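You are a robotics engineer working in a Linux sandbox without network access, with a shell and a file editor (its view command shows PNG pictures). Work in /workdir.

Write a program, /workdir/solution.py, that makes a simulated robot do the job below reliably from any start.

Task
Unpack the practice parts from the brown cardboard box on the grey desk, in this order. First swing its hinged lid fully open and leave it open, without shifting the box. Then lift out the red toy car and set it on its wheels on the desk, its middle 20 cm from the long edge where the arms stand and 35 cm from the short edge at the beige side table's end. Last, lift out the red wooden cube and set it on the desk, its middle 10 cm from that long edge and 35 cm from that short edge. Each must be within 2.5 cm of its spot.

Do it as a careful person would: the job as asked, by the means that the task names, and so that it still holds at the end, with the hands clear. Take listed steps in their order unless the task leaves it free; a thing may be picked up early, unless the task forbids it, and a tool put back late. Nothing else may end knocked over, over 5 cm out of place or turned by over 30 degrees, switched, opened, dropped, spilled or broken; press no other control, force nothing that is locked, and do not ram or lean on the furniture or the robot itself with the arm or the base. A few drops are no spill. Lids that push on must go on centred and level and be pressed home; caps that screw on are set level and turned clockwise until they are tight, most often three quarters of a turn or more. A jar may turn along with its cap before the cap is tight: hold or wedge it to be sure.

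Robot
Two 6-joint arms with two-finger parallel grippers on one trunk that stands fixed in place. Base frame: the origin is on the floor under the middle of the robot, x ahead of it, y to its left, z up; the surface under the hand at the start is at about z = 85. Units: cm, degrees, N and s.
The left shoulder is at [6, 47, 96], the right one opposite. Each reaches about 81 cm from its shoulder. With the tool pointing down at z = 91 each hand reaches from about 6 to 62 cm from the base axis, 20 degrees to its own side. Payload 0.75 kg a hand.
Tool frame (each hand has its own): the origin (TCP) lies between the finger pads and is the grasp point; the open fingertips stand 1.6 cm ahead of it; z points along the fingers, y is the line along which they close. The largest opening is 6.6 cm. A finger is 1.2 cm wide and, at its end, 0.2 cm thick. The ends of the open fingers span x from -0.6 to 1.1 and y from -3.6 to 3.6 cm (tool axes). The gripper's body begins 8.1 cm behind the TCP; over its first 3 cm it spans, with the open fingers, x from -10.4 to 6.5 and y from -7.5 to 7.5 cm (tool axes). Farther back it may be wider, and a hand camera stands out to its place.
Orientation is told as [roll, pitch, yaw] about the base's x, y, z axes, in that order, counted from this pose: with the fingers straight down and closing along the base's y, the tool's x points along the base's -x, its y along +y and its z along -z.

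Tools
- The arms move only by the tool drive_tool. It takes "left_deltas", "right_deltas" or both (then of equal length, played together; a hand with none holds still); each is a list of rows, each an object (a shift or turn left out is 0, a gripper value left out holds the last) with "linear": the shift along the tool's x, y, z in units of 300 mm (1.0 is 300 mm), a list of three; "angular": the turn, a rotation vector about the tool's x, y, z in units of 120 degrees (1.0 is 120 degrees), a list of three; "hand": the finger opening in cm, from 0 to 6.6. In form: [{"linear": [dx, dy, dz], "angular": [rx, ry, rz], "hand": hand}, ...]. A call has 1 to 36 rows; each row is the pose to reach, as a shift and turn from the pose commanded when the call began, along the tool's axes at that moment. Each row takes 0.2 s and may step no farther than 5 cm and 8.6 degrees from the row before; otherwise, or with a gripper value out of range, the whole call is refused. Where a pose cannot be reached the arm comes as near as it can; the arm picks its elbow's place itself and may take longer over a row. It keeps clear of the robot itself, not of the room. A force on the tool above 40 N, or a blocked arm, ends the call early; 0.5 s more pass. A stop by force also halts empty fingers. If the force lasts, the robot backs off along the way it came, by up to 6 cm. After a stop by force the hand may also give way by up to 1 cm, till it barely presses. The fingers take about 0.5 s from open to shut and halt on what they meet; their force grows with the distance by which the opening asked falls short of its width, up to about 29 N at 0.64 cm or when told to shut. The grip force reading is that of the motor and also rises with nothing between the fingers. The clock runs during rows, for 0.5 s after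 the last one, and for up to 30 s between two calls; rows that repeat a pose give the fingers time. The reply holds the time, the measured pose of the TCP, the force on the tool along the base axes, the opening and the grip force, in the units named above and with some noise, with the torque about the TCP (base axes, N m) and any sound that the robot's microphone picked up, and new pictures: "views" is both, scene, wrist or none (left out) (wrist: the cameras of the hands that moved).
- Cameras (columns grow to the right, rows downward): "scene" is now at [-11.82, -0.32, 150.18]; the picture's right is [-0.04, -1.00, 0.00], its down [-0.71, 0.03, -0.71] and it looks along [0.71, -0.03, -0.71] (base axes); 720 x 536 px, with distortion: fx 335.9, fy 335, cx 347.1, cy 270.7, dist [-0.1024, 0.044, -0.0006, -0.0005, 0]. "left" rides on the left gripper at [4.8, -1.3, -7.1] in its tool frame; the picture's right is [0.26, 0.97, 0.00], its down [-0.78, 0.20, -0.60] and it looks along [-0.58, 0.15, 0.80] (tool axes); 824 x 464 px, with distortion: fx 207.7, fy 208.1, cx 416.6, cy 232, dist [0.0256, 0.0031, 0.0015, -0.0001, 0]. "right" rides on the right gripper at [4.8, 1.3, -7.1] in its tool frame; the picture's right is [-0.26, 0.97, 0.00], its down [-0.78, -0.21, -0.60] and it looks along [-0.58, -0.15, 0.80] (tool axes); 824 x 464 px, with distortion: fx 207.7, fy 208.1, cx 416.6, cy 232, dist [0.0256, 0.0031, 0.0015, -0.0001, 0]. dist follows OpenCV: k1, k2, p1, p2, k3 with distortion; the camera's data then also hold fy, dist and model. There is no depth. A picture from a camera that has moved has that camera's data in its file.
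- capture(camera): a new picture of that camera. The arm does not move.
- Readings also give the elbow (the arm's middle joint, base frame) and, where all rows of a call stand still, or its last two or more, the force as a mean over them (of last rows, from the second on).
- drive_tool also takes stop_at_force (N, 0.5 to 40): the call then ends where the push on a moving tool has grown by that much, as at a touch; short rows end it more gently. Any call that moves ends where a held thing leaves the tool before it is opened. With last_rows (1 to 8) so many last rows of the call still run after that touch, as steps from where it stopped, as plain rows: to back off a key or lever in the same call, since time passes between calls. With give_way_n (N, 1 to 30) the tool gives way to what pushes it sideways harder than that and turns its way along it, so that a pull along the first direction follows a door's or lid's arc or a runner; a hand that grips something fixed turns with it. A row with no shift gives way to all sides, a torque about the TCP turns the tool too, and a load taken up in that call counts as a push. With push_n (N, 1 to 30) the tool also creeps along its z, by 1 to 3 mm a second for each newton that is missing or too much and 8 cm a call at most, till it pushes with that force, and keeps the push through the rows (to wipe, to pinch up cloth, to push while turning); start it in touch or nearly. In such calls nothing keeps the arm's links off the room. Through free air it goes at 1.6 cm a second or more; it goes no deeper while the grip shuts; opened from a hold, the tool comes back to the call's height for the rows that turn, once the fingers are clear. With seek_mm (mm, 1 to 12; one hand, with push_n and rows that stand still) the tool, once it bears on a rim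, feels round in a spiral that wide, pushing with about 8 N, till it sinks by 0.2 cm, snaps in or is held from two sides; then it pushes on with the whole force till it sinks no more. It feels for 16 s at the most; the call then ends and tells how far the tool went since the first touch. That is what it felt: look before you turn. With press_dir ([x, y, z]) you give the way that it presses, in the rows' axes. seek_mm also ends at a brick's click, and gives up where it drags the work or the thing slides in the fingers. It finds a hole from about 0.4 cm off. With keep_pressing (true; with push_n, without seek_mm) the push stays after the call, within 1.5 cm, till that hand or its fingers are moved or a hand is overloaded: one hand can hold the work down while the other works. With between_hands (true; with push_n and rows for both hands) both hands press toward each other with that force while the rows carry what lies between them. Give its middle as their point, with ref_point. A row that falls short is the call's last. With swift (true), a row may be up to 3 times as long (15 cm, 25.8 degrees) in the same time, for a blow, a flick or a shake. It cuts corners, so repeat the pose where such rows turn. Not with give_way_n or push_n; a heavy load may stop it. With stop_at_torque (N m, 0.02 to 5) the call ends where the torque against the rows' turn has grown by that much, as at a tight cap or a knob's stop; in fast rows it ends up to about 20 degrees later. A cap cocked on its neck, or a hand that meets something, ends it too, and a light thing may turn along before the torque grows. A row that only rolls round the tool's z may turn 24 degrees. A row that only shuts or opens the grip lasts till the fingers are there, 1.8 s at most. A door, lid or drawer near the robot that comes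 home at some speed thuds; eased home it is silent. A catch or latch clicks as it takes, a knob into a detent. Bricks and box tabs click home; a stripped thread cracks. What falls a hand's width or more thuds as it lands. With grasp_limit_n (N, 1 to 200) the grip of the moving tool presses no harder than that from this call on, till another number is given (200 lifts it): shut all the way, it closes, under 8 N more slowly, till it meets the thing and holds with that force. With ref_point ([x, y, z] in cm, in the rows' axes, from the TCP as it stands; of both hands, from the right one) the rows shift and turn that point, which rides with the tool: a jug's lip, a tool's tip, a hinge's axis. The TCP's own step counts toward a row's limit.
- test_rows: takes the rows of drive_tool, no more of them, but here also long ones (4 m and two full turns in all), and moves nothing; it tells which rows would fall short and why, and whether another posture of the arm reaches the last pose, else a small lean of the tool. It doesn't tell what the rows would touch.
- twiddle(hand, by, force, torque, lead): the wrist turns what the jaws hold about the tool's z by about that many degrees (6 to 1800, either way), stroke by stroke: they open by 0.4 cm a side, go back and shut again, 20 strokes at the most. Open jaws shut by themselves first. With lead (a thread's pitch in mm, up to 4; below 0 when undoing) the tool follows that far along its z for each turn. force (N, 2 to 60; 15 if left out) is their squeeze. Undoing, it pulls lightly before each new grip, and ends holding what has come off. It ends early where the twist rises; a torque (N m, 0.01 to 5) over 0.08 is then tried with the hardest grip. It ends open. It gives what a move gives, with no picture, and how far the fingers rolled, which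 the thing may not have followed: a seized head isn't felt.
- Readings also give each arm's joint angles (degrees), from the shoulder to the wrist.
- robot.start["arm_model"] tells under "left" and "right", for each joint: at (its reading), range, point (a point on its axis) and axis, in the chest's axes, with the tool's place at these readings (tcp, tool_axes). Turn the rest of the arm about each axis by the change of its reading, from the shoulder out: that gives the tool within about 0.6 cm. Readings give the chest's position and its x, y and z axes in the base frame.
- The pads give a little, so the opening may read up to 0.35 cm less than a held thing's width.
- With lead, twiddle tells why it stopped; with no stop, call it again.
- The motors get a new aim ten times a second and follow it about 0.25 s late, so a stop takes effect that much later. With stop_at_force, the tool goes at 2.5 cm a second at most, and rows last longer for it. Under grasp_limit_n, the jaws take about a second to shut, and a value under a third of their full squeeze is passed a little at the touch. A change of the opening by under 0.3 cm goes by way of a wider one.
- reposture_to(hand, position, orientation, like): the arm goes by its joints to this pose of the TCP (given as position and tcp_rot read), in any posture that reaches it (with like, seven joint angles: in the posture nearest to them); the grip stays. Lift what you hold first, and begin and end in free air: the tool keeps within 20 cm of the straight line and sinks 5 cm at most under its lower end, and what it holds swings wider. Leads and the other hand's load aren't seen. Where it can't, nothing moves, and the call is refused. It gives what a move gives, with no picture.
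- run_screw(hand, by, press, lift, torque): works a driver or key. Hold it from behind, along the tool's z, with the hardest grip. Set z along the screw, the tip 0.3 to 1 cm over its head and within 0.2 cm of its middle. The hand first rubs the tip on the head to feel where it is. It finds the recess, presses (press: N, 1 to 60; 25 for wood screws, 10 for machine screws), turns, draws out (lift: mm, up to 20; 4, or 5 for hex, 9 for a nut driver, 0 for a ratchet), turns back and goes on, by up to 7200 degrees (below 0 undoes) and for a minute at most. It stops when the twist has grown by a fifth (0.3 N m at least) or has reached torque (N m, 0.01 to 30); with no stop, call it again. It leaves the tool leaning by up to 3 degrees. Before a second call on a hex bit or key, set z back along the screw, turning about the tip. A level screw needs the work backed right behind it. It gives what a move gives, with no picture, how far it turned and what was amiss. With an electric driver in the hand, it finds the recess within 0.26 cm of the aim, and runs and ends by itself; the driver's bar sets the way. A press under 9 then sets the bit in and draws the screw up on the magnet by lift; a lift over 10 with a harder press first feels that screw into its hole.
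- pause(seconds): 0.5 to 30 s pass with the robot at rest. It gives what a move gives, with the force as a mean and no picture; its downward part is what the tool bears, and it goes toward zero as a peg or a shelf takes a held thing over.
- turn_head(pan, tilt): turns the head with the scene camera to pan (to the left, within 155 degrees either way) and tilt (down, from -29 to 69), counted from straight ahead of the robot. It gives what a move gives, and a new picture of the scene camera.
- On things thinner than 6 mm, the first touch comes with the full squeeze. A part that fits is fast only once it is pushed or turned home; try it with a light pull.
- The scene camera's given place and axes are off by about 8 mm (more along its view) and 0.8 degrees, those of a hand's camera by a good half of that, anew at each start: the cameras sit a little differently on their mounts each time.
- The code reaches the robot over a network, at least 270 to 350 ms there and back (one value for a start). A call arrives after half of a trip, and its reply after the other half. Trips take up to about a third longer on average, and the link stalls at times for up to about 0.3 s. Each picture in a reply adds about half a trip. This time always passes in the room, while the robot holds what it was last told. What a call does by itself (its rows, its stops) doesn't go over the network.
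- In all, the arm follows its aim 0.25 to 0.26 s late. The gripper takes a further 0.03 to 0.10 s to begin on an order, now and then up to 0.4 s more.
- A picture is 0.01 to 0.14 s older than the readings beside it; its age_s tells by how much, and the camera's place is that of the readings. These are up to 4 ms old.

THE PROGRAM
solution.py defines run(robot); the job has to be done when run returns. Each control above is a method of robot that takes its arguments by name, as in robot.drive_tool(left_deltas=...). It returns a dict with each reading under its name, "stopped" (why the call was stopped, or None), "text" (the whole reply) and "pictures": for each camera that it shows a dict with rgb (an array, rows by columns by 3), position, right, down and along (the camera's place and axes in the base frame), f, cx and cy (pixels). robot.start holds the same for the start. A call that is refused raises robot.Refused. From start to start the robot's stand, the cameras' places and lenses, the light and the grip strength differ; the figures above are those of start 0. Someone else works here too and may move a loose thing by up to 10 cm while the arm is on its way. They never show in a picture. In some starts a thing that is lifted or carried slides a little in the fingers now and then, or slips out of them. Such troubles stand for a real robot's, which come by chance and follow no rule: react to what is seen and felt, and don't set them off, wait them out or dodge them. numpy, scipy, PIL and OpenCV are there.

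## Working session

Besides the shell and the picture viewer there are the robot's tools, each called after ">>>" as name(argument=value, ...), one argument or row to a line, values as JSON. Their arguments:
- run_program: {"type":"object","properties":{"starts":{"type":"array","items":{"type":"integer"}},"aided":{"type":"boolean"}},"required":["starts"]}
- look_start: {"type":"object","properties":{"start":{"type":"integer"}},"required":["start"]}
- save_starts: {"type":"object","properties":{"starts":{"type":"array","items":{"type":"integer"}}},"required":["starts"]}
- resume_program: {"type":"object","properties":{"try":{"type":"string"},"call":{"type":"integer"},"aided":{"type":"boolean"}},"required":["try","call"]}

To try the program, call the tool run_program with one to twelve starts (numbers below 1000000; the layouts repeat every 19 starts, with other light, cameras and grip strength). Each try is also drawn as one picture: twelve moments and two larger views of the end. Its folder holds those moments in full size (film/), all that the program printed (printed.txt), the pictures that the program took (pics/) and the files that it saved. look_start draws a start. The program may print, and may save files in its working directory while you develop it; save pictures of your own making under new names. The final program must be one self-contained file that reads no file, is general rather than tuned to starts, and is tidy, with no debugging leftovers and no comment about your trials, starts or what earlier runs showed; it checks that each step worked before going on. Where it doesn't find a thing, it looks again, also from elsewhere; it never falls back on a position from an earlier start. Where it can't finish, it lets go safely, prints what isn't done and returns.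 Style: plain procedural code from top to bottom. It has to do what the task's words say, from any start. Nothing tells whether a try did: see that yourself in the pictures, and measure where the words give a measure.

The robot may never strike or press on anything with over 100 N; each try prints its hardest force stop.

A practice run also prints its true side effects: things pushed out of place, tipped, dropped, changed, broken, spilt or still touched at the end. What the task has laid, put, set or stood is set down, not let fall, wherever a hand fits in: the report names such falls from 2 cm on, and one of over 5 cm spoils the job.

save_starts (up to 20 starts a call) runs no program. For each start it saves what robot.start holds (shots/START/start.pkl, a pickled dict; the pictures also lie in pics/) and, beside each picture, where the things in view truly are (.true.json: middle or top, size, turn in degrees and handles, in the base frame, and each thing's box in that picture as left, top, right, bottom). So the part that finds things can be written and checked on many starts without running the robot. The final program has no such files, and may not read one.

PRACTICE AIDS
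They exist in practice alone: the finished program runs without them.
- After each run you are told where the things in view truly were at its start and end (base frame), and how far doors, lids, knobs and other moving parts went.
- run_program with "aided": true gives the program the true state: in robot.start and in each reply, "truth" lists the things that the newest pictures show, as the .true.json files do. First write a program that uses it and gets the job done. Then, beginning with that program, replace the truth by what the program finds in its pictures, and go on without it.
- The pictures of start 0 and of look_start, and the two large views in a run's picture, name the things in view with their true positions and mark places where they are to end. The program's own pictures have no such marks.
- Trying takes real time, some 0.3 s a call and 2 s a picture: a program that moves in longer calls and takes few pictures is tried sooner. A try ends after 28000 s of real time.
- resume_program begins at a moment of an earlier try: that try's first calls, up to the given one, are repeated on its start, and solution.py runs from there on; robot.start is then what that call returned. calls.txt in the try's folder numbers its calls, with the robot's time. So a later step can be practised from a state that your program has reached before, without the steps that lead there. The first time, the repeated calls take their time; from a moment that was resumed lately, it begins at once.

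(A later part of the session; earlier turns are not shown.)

>>> run_program(
  starts=[57,60,63,66,54,55,56,58,59,61,62,64],
)

```text
start 57: the program ran to its end; ended at 171 s after 68 calls; force stops 0; side effects: none; picture: runs/030_start57/film.png
truly, at the start (base frame, cm): mailer box lid middle [39.4, 15.0, 89.3], turned to -0.0 degrees (shut 0.0, open 150.0); grey desk front strip top [38.5, 25.0, 85.0], turned -90.0 degrees; cardboard mailer box middle [40.5, 15.0, 87.2], turned -90.0 degrees; pendant reset key middle [65.2, 6.6, 89.7], slid to -0.0 (shut 0.0, open 0.2)
truly, at the end (base frame, cm): mailer box lid middle [51.5, 14.8, 93.1], turned to 150.0 degrees (shut 0.0, open 150.0); toy car middle [46.0, -9.6, 86.6], turned -91.0 degrees; grey desk front strip top [38.5, 25.0, 85.0], turned -90.0 degrees; wooden cube middle [35.1, -9.6, 87.0], turned -148.0 degrees; cardboard mailer box middle [41.0, 14.9, 87.2], turned -91.0 degrees; toy car wheel middle [46.0, -12.3, 85.7], turned to -7.0 degrees (shut 0.0, open 360.0); toy car wheel middle [46.1, -7.0, 85.7], turned to -23.0 degrees (shut 0.0, open 360.0)
truly, parts that move: mailer box lid turns from 0 (shut) to 150 (open) degrees: -0 at the start, -0 to 150 on the way, 150 at the end; pendant reset key slides from 0 (shut) to 2 (open) mm: -0 at the start, -0 to -0 on the way, -0 at the end; toy car wheel turns from 0 (shut) to 360 (open) degrees: 1 at the start, -2.5 to 1 on the way, -2.5 at the end; pendant teach switch turns from 0 (shut) to 70 (open) degrees: 0 at the start, 0 to 0 on the way, 0 at the end; emergency stop button slides from 0 (shut) to 4 (open) mm: 0 at the start, 0 to 0 on the way, 0 at the end; laptop space bar slides from 0 (shut) to 2 (open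) mm: -0 at the start, -0 to -0 on the way, -0 at the end; toy car wheel turns from 0 (shut) to 360 (open) degrees: -2.5 at the start, -2.5 to -2.5 on the way, -2.5 at the end; toy car wheel turns from 0 (shut) to 360 (open) degrees: -2.3 at the start, -2.3 to -2.3 on the way, -2.3 at the end
Done: the lid is open, and the car and the cube are on their spots.

start 60: the program ran to its end; ended at 175 s after 70 calls; force stops 0; side effects: none; picture: runs/030_start60/film.png
truly, at the start (base frame, cm): mailer box lid middle [39.4, 15.0, 89.3], turned to -0.0 degrees (shut 0.0, open 150.0); grey desk front strip top [38.5, 25.0, 85.0], turned -90.0 degrees; cardboard mailer box middle [40.5, 15.0, 87.2], turned -90.0 degrees; pendant reset key middle [65.2, 6.6, 89.7], slid to -0.0 (shut 0.0, open 0.2)
truly, at the end (base frame, cm): mailer box lid middle [51.6, 15.0, 93.1], turned to 150.0 degrees (shut 0.0, open 150.0); toy car middle [45.8, -8.7, 86.6], turned -89.0 degrees; grey desk front strip top [38.5, 25.0, 85.0], turned -90.0 degrees; wooden cube middle [35.4, -9.5, 87.0], turned -147.0 degrees; cardboard mailer box middle [41.2, 14.8, 87.2], turned -89.0 degrees; toy car wheel middle [45.9, -11.3, 85.7], turned to 3.8 degrees (shut 0.0, open 360.0); toy car wheel middle [45.7, -6.0, 85.7], turned to -11.8 degrees (shut 0.0, open 360.0)
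truly, parts that move: mailer box lid turns from 0 (shut) to 150 (open) degrees: -0 at the start, -0 to 150 on the way, 150 at the end; pendant reset key slides from 0 (shut) to 2 (open) mm: -0 at the start, -0 to -0 on the way, -0 at the end; toy car wheel turns from 0 (shut) to 360 (open) degrees: 0.7 at the start, -1.4 to 0.7 on the way, -1.4 at the end; pendant teach switch turns from 0 (shut) to 70 (open) degrees: 0 at the start, 0 to 0 on the way, 0 at the end; emergency stop button slides from 0 (shut) to 4 (open) mm: 0 at the start, 0 to 0 on the way, 0 at the end; laptop space bar slides from 0 (shut) to 2 (open) mm: -0 at the start, -0 to -0 on the way, -0 at the end; toy car wheel turns from 0 (shut) to 360 (open) degrees: -1.4 at the start, -1.4 to -1.4 on the way, -1.4 at the end; toy car wheel turns from 0 (shut) to 360 (open) degrees: -1.8 at the start, -7.8 to -1.8 on the way, -7.8 at the end
Done: the lid is open, and the car and the cube are on their spots.

start 63: the program ran to its end; ended at 186 s after 72 calls; force stops 0; side effects: none; picture: runs/030_start63/film.png
truly, at the start (base frame, cm): mailer box lid middle [39.4, 15.0, 89.3], turned to -0.0 degrees (shut 0.0, open 150.0); grey desk front strip top [38.5, 25.0, 85.0], turned -90.0 degrees; cardboard mailer box middle [40.5, 15.0, 87.2], turned -90.0 degrees; pendant reset key middle [65.2, 6.6, 89.7], slid to -0.0 (shut 0.0, open 0.2); teach pendant middle [69.9, 8.7, 88.1], turned -89.0 degrees
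truly, at the end (base frame, cm): mailer box lid middle [51.6, 14.8, 93.1], turned to 150.0 degrees (shut 0.0, open 150.0); toy car middle [46.2, -9.5, 86.6], turned -90.0 degrees; grey desk front strip top [38.5, 25.0, 85.0], turned -90.0 degrees; wooden cube middle [35.9, -10.6, 87.0], turned -150.0 degrees; cardboard mailer box middle [41.1, 14.9, 87.2], turned -91.0 degrees; toy car wheel middle [46.1, -12.2, 85.7], turned to -21.4 degrees (shut 0.0, open 360.0)
truly, parts that move: mailer box lid turns from 0 (shut) to 150 (open) degrees: -0 at the start, -0 to 150 on the way, 150 at the end; pendant reset key slides from 0 (shut) to 2 (open) mm: -0 at the start, -0 to -0 on the way, -0 at the end; toy car wheel turns from 0 (shut) to 360 (open) degrees: 0.1 at the start, -21.4 to 0.1 on the way, -21.4 at the end; pendant teach switch turns from 0 (shut) to 70 (open) degrees: 0 at the start, 0 to 0 on the way, 0 at the end; emergency stop button slides from 0 (shut) to 4 (open) mm: 0 at the start, 0 to 0 on the way, 0 at the end; laptop space bar slides from 0 (shut) to 2 (open) mm: -0 at the start, -0 to -0 on the way, -0 at the end; toy car wheel turns from 0 (shut) to 360 (open) degrees: -3.4 at the start, -6.9 to -3.4 on the way, -6.9 at the end; toy car wheel turns from 0 (shut) to 360 (open) degrees: -3.1 at the start, -6.6 to -3.1 on the way, -6.6 at the end
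Done: the lid is open, and the car and the cube are on their spots.

start 66: the program ran to its end; ended at 224 s after 82 calls; force stops 0; side effects: none; picture: runs/030_start66/film.png
truly, at the start (base frame, cm): mailer box lid middle [39.4, 15.0, 89.3], turned to -0.0 degrees (shut 0.0, open 150.0); grey desk front strip top [38.5, 25.0, 85.0], turned -90.0 degrees; cardboard mailer box middle [40.5, 15.0, 87.2], turned -90.0 degrees; pendant reset key middle [65.2, 6.6, 89.7], slid to -0.0 (shut 0.0, open 0.2)
truly, at the end (base frame, cm): mailer box lid middle [51.3, 14.8, 93.1], turned to 150.0 degrees (shut 0.0, open 150.0); toy car middle [46.3, -10.7, 86.6], turned -90.0 degrees; grey desk front strip top [38.5, 25.0, 85.0], turned -90.0 degrees; wooden cube middle [36.6, -10.6, 87.0], turned -152.0 degrees; cardboard mailer box middle [40.8, 14.8, 87.2], turned -90.0 degrees; toy car wheel middle [46.3, -13.4, 85.7], turned to 1.6 degrees (shut 0.0, open 360.0); toy car wheel middle [46.3, -8.1, 85.7], turned to 18.9 degrees (shut 0.0, open 360.0)
truly, parts that move: mailer box lid turns from 0 (shut) to 150 (open) degrees: -0 at the start, -0 to 150 on the way, 150 at the end; pendant reset key slides from 0 (shut) to 2 (open) mm: -0 at the start, -0 to -0 on the way, -0 at the end; toy car wheel turns from 0 (shut) to 360 (open) degrees: 1.7 at the start, -4 to 1.7 on the way, -4 at the end; pendant teach switch turns from 0 (shut) to 70 (open) degrees: 0 at the start, 0 to 0 on the way, 0 at the end; toy car wheel turns from 0 (shut) to 360 (open) degrees: -4 at the start, -4 to -4 on the way, -4 at the end; toy car wheel turns from 0 (shut) to 360 (open) degrees: -3.9 at the start, -3.9 to -3.9 on the way, -3.9 at the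 end; emergency stop button slides from 0 (shut) to 4 (open) mm: 0 at the start, 0 to 0 on the way, 0 at the end; laptop space bar slides from 0 (shut) to 2 (open) mm: -0 at the start, -0 to -0 on the way, -0 at the end
Once more: the left arm was stopped: stopped in row 13 (left hand): the held thing left the tool; the commanded pose is now the measured one
Done: the lid is open, and the car and the cube are on their spots.

start 54: the program ran to its end; ended at 176 s after 69 calls; force stops 0; side effects: none; picture: runs/030_start54/film.png
truly, at the start (base frame, cm): mailer box lid middle [34.4, 15.0, 89.3], turned to -0.0 degrees (shut 0.0, open 150.0); grey desk front strip top [33.5, 25.0, 85.0], turned -90.0 degrees; cardboard mailer box middle [35.5, 15.0, 87.2], turned -90.0 degrees; pendant reset key middle [60.2, 6.6, 89.7], slid to -0.0 (shut 0.0, open 0.2); teach pendant middle [64.9, 8.7, 88.1], turned -89.0 degrees
truly, at the end (base frame, cm): mailer box lid middle [46.6, 14.9, 93.1], turned to 150.0 degrees (shut 0.0, open 150.0); toy car middle [41.4, -10.3, 86.6], turned -92.0 degrees; grey desk front strip top [33.5, 25.0, 85.0], turned -90.0 degrees; wooden cube middle [31.2, -10.9, 87.0], turned -151.0 degrees; cardboard mailer box middle [36.2, 15.0, 87.2], turned -90.0 degrees; toy car wheel middle [41.3, -13.0, 85.7], turned to -4.6 degrees (shut 0.0, open 360.0); toy car wheel middle [41.5, -7.7, 85.7], turned to -23.0 degrees (shut 0.0, open 360.0); board eraser middle [56.0, 66.5, 86.5], turned -6.0 degrees
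truly, parts that move: mailer box lid turns from 0 (shut) to 150 (open) degrees: -0 at the start, -0 to 150 on the way, 150 at the end; pendant reset key slides from 0 (shut) to 2 (open) mm: -0 at the start, -0 to -0 on the way, -0 at the end; toy car wheel turns from 0 (shut) to 360 (open) degrees: 0.7 at the start, -1.5 to 0.7 on the way, 0.1 at the end; pendant teach switch turns from 0 (shut) to 70 (open) degrees: 0 at the start, 0 to 0 on the way, 0 at the end; emergency stop button slides from 0 (shut) to 4 (open) mm: 0 at the start, 0 to 0 on the way, 0 at the end; laptop space bar slides from 0 (shut) to 2 (open) mm: -0 at the start, -0 to -0 on the way, -0 at the end; toy car wheel turns from 0 (shut) to 360 (open) degrees: 0.1 at the start, 0.1 to 0.1 on the way, 0.1 at the end; toy car wheel turns from 0 (shut) to 360 (open) degrees: 0.3 at the start, 0.3 to 0.3 on the way, 0.3 at the end
Done: the lid is open, and the car and the cube are on their spots.

start 55: the program ran to its end; ended at 178 s after 69 calls; force stops 0; side effects: none; picture: runs/030_start55/film.png
truly, at the start (base frame, cm): mailer box lid middle [34.4, 15.0, 89.3], turned to -0.0 degrees (shut 0.0, open 150.0); grey desk front strip top [33.5, 25.0, 85.0], turned -90.0 degrees; cardboard mailer box middle [35.5, 15.0, 87.2], turned -90.0 degrees; pendant reset key middle [60.2, 6.6, 89.7], slid to -0.0 (shut 0.0, open 0.2); teach pendant middle [64.9, 8.7, 88.1], turned -89.0 degrees
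truly, at the end (base frame, cm): mailer box lid middle [46.6, 15.0, 93.1], turned to 150.0 degrees (shut 0.0, open 150.0); toy car middle [40.8, -10.2, 86.6], turned -89.0 degrees; grey desk front strip top [33.5, 25.0, 85.0], turned -90.0 degrees; wooden cube middle [30.9, -10.8, 87.0], turned -150.0 degrees; cardboard mailer box middle [36.2, 14.9, 87.2], turned -90.0 degrees; toy car wheel middle [40.9, -12.9, 85.7], turned to -12.9 degrees (shut 0.0, open 360.0); toy car wheel middle [40.8, -7.6, 85.7], turned to -30.4 degrees (shut 0.0, open 360.0); board eraser middle [56.0, 66.5, 86.5], turned -6.0 degrees
truly, parts that move: mailer box lid turns from 0 (shut) to 150 (open) degrees: -0 at the start, -0 to 150 on the way, 150 at the end; pendant reset key slides from 0 (shut) to 2 (open) mm: -0 at the start, -0 to -0 on the way, -0 at the end; toy car wheel turns from 0 (shut) to 360 (open) degrees: 0.6 at the start, -0.5 to 0.6 on the way, -0.5 at the end; pendant teach switch turns from 0 (shut) to 70 (open) degrees: 0 at the start, 0 to 0 on the way, 0 at the end; emergency stop button slides from 0 (shut) to 4 (open) mm: 0 at the start, 0 to 0 on the way, 0 at the end; laptop space bar slides from 0 (shut) to 2 (open) mm: -0 at the start, -0 to -0 on the way, -0 at the end; toy car wheel turns from 0 (shut) to 360 (open) degrees: -0.5 at the start, -0.5 to -0.5 on the way, -0.5 at the end; toy car wheel turns from 0 (shut) to 360 (open) degrees: -0.2 at the start, -0.2 to -0.2 on the way, -0.2 at the end
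Done: the lid is open, and the car and the cube are on their spots.

start 56: the program ran to its end; ended at 177 s after 67 calls; force stops 0; side effects: none; picture: runs/030_start56/film.png
truly, at the start (base frame, cm): mailer box lid middle [34.4, 15.0, 89.3], turned to -0.0 degrees (shut 0.0, open 150.0); grey desk front strip top [33.5, 25.0, 85.0], turned -90.0 degrees; cardboard mailer box middle [35.5, 15.0, 87.2], turned -90.0 degrees; pendant reset key middle [60.2, 6.6, 89.7], slid to -0.0 (shut 0.0, open 0.2); teach pendant middle [64.9, 8.7, 88.1], turned -89.0 degrees
truly, at the end (base frame, cm): mailer box lid middle [46.5, 15.0, 93.1], turned to 150.0 degrees (shut 0.0, open 150.0); toy car middle [40.9, -9.0, 86.6], turned -90.0 degrees; grey desk front strip top [33.5, 25.0, 85.0], turned -90.0 degrees; wooden cube middle [29.8, -9.7, 87.0], turned -134.0 degrees; cardboard mailer box middle [36.1, 15.0, 87.2], turned -90.0 degrees; toy car wheel middle [40.9, -11.7, 85.7], turned to -1.9 degrees (shut 0.0, open 360.0); toy car wheel middle [40.8, -6.4, 85.7], turned to -14.4 degrees (shut 0.0, open 360.0); board eraser middle [56.0, 66.5, 86.5], turned -6.0 degrees
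truly, parts that move: mailer box lid turns from 0 (shut) to 150 (open) degrees: -0 at the start, -0 to 150 on the way, 150 at the end; pendant reset key slides from 0 (shut) to 2 (open) mm: -0 at the start, -0 to -0 on the way, -0 at the end; toy car wheel turns from 0 (shut) to 360 (open) degrees: 0.5 at the start, 0.5 to 0.5 on the way, 0.5 at the end; toy car wheel turns from 0 (shut) to 360 (open) degrees: 0.5 at the start, 0.5 to 0.5 on the way, 0.5 at the end; toy car wheel turns from 0 (shut) to 360 (open) degrees: 2 at the start, 2 to 2 on the way, 2 at the end; pendant teach switch turns from 0 (shut) to 70 (open) degrees: 0 at the start, 0 to 0 on the way, 0 at the end; emergency stop button slides from 0 (shut) to 4 (open) mm: 0 at the start, 0 to 0 on the way, 0 at the end; laptop space bar slides from 0 (shut) to 2 (open) mm: -0 at the start, -0 to -0 on the way, -0 at the end
Done: the lid is open, and the car and the cube are on their spots.

start 58: the program ran to its end; ended at 171 s after 69 calls; force stops 0; side effects: none; picture: runs/030_start58/film.png
truly, at the start (base frame, cm): mailer box lid middle [34.4, 10.0, 89.3], turned to -0.0 degrees (shut 0.0, open 150.0); grey desk front strip top [33.5, 20.0, 85.0], turned -90.0 degrees; cardboard mailer box middle [35.5, 10.0, 87.2], turned -90.0 degrees; pendant reset key middle [60.2, 1.6, 89.7], slid to -0.0 (shut 0.0, open 0.2)
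truly, at the end (base frame, cm): mailer box lid middle [46.6, 9.9, 93.1], turned to 150.0 degrees (shut 0.0, open 150.0); toy car middle [41.2, -14.2, 86.6], turned -92.0 degrees; grey desk front strip top [33.5, 20.0, 85.0], turned -90.0 degrees; wooden cube middle [30.5, -14.9, 87.0], turned -162.0 degrees; cardboard mailer box middle [36.1, 9.8, 87.2], turned -90.0 degrees; board eraser middle [56.0, 61.5, 86.5], turned -6.0 degrees
truly, parts that move: mailer box lid turns from 0 (shut) to 150 (open) degrees: -0 at the start, -0 to 150 on the way, 150 at the end; pendant reset key slides from 0 (shut) to 2 (open) mm: -0 at the start, -0 to -0 on the way, -0 at the end; toy car wheel turns from 0 (shut) to 360 (open) degrees: 0.9 at the start, -3.7 to 0.9 on the way, -3.7 at the end; pendant teach switch turns from 0 (shut) to 70 (open) degrees: 0 at the start, 0 to 0 on the way, 0 at the end; emergency stop button slides from 0 (shut) to 4 (open) mm: 0 at the start, 0 to 0 on the way, 0 at the end; laptop space bar slides from 0 (shut) to 2 (open) mm: -0 at the start, -0 to -0 on the way, -0 at the end; toy car wheel turns from 0 (shut) to 360 (open) degrees: -3.4 at the start, -3.4 to -3.4 on the way, -3.4 at the end; toy car wheel turns from 0 (shut) to 360 (open) degrees: -3.7 at the start, -3.7 to -3.7 on the way, -3.7 at the end
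Done: the lid is open, and the car and the cube are on their spots.

start 59: the program ran to its end; ended at 176 s after 65 calls; force stops 0; side effects: none; picture: runs/030_start59/film.png
truly, at the start (base frame, cm): mailer box lid middle [34.4, 15.0, 89.3], turned to -0.0 degrees (shut 0.0, open 150.0); grey desk front strip top [33.5, 25.0, 85.0], turned -90.0 degrees; cardboard mailer box middle [35.5, 15.0, 87.2], turned -90.0 degrees; pendant reset key middle [60.2, 6.6, 89.7], slid to -0.0 (shut 0.0, open 0.2)
truly, at the end (base frame, cm): mailer box lid middle [46.6, 15.0, 93.1], turned to 150.0 degrees (shut 0.0, open 150.0); toy car middle [41.0, -10.4, 86.6], turned -92.0 degrees; grey desk front strip top [33.5, 25.0, 85.0], turned -90.0 degrees; wooden cube middle [30.7, -11.2, 87.0], turned -150.0 degrees; cardboard mailer box middle [36.1, 15.0, 87.2], turned -90.0 degrees; toy car wheel middle [40.9, -13.1, 85.7], turned to -3.0 degrees (shut 0.0, open 360.0); toy car wheel middle [41.1, -7.8, 85.7], turned to 28.0 degrees (shut 0.0, open 360.0); board eraser middle [56.0, 66.5, 86.5], turned -6.0 degrees
truly, parts that move: mailer box lid turns from 0 (shut) to 150 (open) degrees: -0 at the start, -0 to 150 on the way, 150 at the end; pendant reset key slides from 0 (shut) to 2 (open) mm: -0 at the start, -0 to -0 on the way, -0 at the end; toy car wheel turns from 0 (shut) to 360 (open) degrees: -0.1 at the start, -0.1 to 2.3 on the way, 2.3 at the end; pendant teach switch turns from 0 (shut) to 70 (open) degrees: 0 at the start, 0 to 0 on the way, 0 at the end; emergency stop button slides from 0 (shut) to 4 (open) mm: 0 at the start, 0 to 0 on the way, 0 at the end; laptop space bar slides from 0 (shut) to 2 (open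) mm: -0 at the start, -0 to -0 on the way, -0 at the end; toy car wheel turns from 0 (shut) to 360 (open) degrees: 2.3 at the start, 2.3 to 2.3 on the way, 2.3 at the end; toy car wheel turns from 0 (shut) to 360 (open) degrees: 2.3 at the start, 2.3 to 2.3 on the way, 2.3 at the end
Done: the lid is open, and the car and the cube are on their spots.

start 61: the program ran to its end; ended at 169 s after 67 calls; force stops 0; side effects: none; picture: runs/030_start61/film.png
truly, at the start (base frame, cm): mailer box lid middle [34.4, 10.0, 89.3], turned to -0.0 degrees (shut 0.0, open 150.0); grey desk front strip top [33.5, 20.0, 85.0], turned -90.0 degrees; cardboard mailer box middle [35.5, 10.0, 87.2], turned -90.0 degrees; pendant reset key middle [60.2, 1.6, 89.7], slid to -0.0 (shut 0.0, open 0.2); teach pendant middle [64.9, 3.7, 88.1], turned -89.0 degrees
truly, at the end (base frame, cm): mailer box lid middle [46.5, 9.9, 93.1], turned to 150.0 degrees (shut 0.0, open 150.0); toy car middle [41.3, -14.3, 86.6], turned -90.0 degrees; grey desk front strip top [33.5, 20.0, 85.0], turned -90.0 degrees; wooden cube middle [30.7, -14.6, 87.0], turned -148.0 degrees; toy car wheel middle [41.3, -16.9, 85.7], turned to -0.1 degrees (shut 0.0, open 360.0); toy car wheel middle [41.3, -11.6, 85.7], turned to -25.5 degrees (shut 0.0, open 360.0); cardboard mailer box middle [36.1, 9.8, 87.2], turned -89.0 degrees; board eraser middle [56.0, 61.5, 86.5], turned -6.0 degrees
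truly, parts that move: mailer box lid turns from 0 (shut) to 150 (open) degrees: -0 at the start, -0 to 150 on the way, 150 at the end; pendant reset key slides from 0 (shut) to 2 (open) mm: -0 at the start, -0 to -0 on the way, -0 at the end; toy car wheel turns from 0 (shut) to 360 (open) degrees: 1.9 at the start, -2.7 to 1.9 on the way, -2.7 at the end; pendant teach switch turns from 0 (shut) to 70 (open) degrees: 0 at the start, 0 to 0 on the way, 0 at the end; emergency stop button slides from 0 (shut) to 4 (open) mm: 0 at the start, 0 to 0 on the way, 0 at the end; laptop space bar slides from 0 (shut) to 2 (open) mm: -0 at the start, -0 to -0 on the way, -0 at the end; toy car wheel turns from 0 (shut) to 360 (open) degrees: -2.1 at the start, -2.1 to -2.1 on the way, -2.1 at the end; toy car wheel turns from 0 (shut) to 360 (open) degrees: -2.7 at the start, -7.1 to -2.7 on the way, -7.1 at the end
Done: the lid is open, and the car and the cube are on their spots.

start 62: the program ran to its end; ended at 174 s after 69 calls; force stops 0; side effects: none; picture: runs/030_start62/film.png
truly, at the start (base frame, cm): mailer box lid middle [34.4, 15.0, 89.3], turned to -0.0 degrees (shut 0.0, open 150.0); grey desk front strip top [33.5, 25.0, 85.0], turned -90.0 degrees; cardboard mailer box middle [35.5, 15.0, 87.2], turned -90.0 degrees; pendant reset key middle [60.2, 6.6, 89.7], slid to -0.0 (shut 0.0, open 0.2); teach pendant middle [64.9, 8.7, 88.1], turned -89.0 degrees
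truly, at the end (base frame, cm): mailer box lid middle [46.5, 14.9, 93.1], turned to 150.0 degrees (shut 0.0, open 150.0); toy car middle [40.9, -9.8, 86.6], turned -90.0 degrees; grey desk front strip top [33.5, 25.0, 85.0], turned -90.0 degrees; wooden cube middle [30.7, -10.5, 87.0], turned -149.0 degrees; cardboard mailer box middle [36.1, 14.9, 87.2], turned -90.0 degrees; toy car wheel middle [40.9, -12.4, 85.7], turned to -16.1 degrees (shut 0.0, open 360.0); toy car wheel middle [40.9, -7.1, 85.7], turned to 18.3 degrees (shut 0.0, open 360.0); board eraser middle [56.0, 66.5, 86.5], turned -6.0 degrees
truly, parts that move: mailer box lid turns from 0 (shut) to 150 (open) degrees: -0 at the start, -0 to 150 on the way, 150 at the end; pendant reset key slides from 0 (shut) to 2 (open) mm: -0 at the start, -0 to -0 on the way, -0 at the end; toy car wheel turns from 0 (shut) to 360 (open) degrees: 1.4 at the start, -2.2 to 1.4 on the way, -2.1 at the end; pendant teach switch turns from 0 (shut) to 70 (open) degrees: 0 at the start, 0 to 0 on the way, 0 at the end; emergency stop button slides from 0 (shut) to 4 (open) mm: 0 at the start, 0 to 0 on the way, 0 at the end; laptop space bar slides from 0 (shut) to 2 (open) mm: -0 at the start, -0 to -0 on the way, -0 at the end; toy car wheel turns from 0 (shut) to 360 (open) degrees: -2.1 at the start, -2.1 to -2.1 on the way, -2.1 at the end; toy car wheel turns from 0 (shut) to 360 (open) degrees: -2 at the start, -2 to -2 on the way, -2 at the end
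Done: the lid is open, and the car and the cube are on their spots.

start 64: the program ran to its end; ended at 182 s after 72 calls; force stops 0; side effects: none; picture: runs/030_start64/film.png
truly, at the start (base frame, cm): mailer box lid middle [34.4, 10.0, 89.3], turned to -0.0 degrees (shut 0.0, open 150.0); grey desk front strip top [33.5, 20.0, 85.0], turned -90.0 degrees; cardboard mailer box middle [35.5, 10.0, 87.2], turned -90.0 degrees; pendant reset key middle [60.2, 1.6, 89.7], slid to -0.0 (shut 0.0, open 0.2)
truly, at the end (base frame, cm): mailer box lid middle [46.6, 9.9, 93.1], turned to 150.0 degrees (shut 0.0, open 150.0); toy car middle [40.9, -15.4, 86.6], turned -91.0 degrees; grey desk front strip top [33.5, 20.0, 85.0], turned -90.0 degrees; wooden cube middle [30.9, -16.4, 87.0], turned -149.0 degrees; toy car wheel middle [40.8, -18.0, 85.7], turned to -26.8 degrees (shut 0.0, open 360.0); toy car wheel middle [40.9, -12.7, 85.7], turned to -17.5 degrees (shut 0.0, open 360.0); cardboard mailer box middle [36.1, 10.0, 87.2], turned -90.0 degrees; board eraser middle [56.0, 61.5, 86.5], turned -6.0 degrees
truly, parts that move: mailer box lid turns from 0 (shut) to 150 (open) degrees: -0 at the start, -0 to 150 on the way, 150 at the end; pendant reset key slides from 0 (shut) to 2 (open) mm: -0 at the start, -0 to -0 on the way, -0 at the end; toy car wheel turns from 0 (shut) to 360 (open) degrees: 0.1 at the start, 0.1 to 1.9 on the way, 0.6 at the end; pendant teach switch turns from 0 (shut) to 70 (open) degrees: 0 at the start, 0 to 0 on the way, 0 at the end; emergency stop button slides from 0 (shut) to 4 (open) mm: 0 at the start, 0 to 0 on the way, 0 at the end; laptop space bar slides from 0 (shut) to 2 (open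) mm: -0 at the start, -0 to -0 on the way, -0 at the end; toy car wheel turns from 0 (shut) to 360 (open) degrees: 0.5 at the start, 0.5 to 0.5 on the way, 0.5 at the end; toy car wheel turns from 0 (shut) to 360 (open) degrees: 0.6 at the start, 0.6 to 0.6 on the way, 0.6 at the end
Done: the lid is open, and the car and the cube are on their spots.
```

```bash
cd /workdir; ls runs/030_start66; python3 - <<'P'
import numpy as np
R={57:((40.5,15),(46.0,-9.6),(35.1,-9.6),(41.0,14.9)),60:((40.5,15),(45.8,-8.7),(35.4,-9.5),(41.2,14.8)),63:((40.5,15),(46.2,-9.5),(35.9,-10.6),(41.1,14.9)),66:((40.5,15),(46.3,-10.7),(36.6,-10.6),(40.8,14.8)),54:((35.5,15),(41.4,-10.3),(31.2,-10.9),(36.2,15)),55:((35.5,15),(40.8,-10.2),(30.9,-10.8),(36.2,14.9)),56:((35.5,15),(40.9,-9),(29.8,-9.7),(36.1,15)),58:((35.5,10),(41.2,-14.2),(30.5,-14.9),(36.1,9.8)),59:((35.5,15),(41,-10.4),(30.7,-11.2),(36.1,15)),61:((35.5,10),(41.3,-14.3),(30.7,-14.6),(36.1,9.8)),62:((35.5,15),(40.9,-9.8),(30.7,-10.5),(36.1,14.9)),64:((35.5,10),(40.9,-15.4),(30.9,-16.4),(36.1,10))}
for k,v in R.items():
    b,c,q,e=map(np.array,v); print(k,*(f"{np.linalg.norm(x):.1f}" for x in (c-b-[5.5,-25],q-b-[-4.5,-25],e-b)),end=' | ')
P
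```

```text
calls.txt
film
film.png
pics
printed.txt
solution.py
57 0.4 1.0 0.5 | 60 1.3 0.8 0.7 | 63 0.5 0.6 0.6 | 66 0.8 0.8 0.4 | 54 0.5 0.9 0.7 | 55 0.3 0.8 0.7 | 56 1.0 1.2 0.6 | 58 0.8 0.5 0.6 | 59 0.4 1.2 0.6 | 61 0.8 0.5 0.6 | 62 0.2 0.6 0.6 | 64 0.4 1.4 0.6 | 
```

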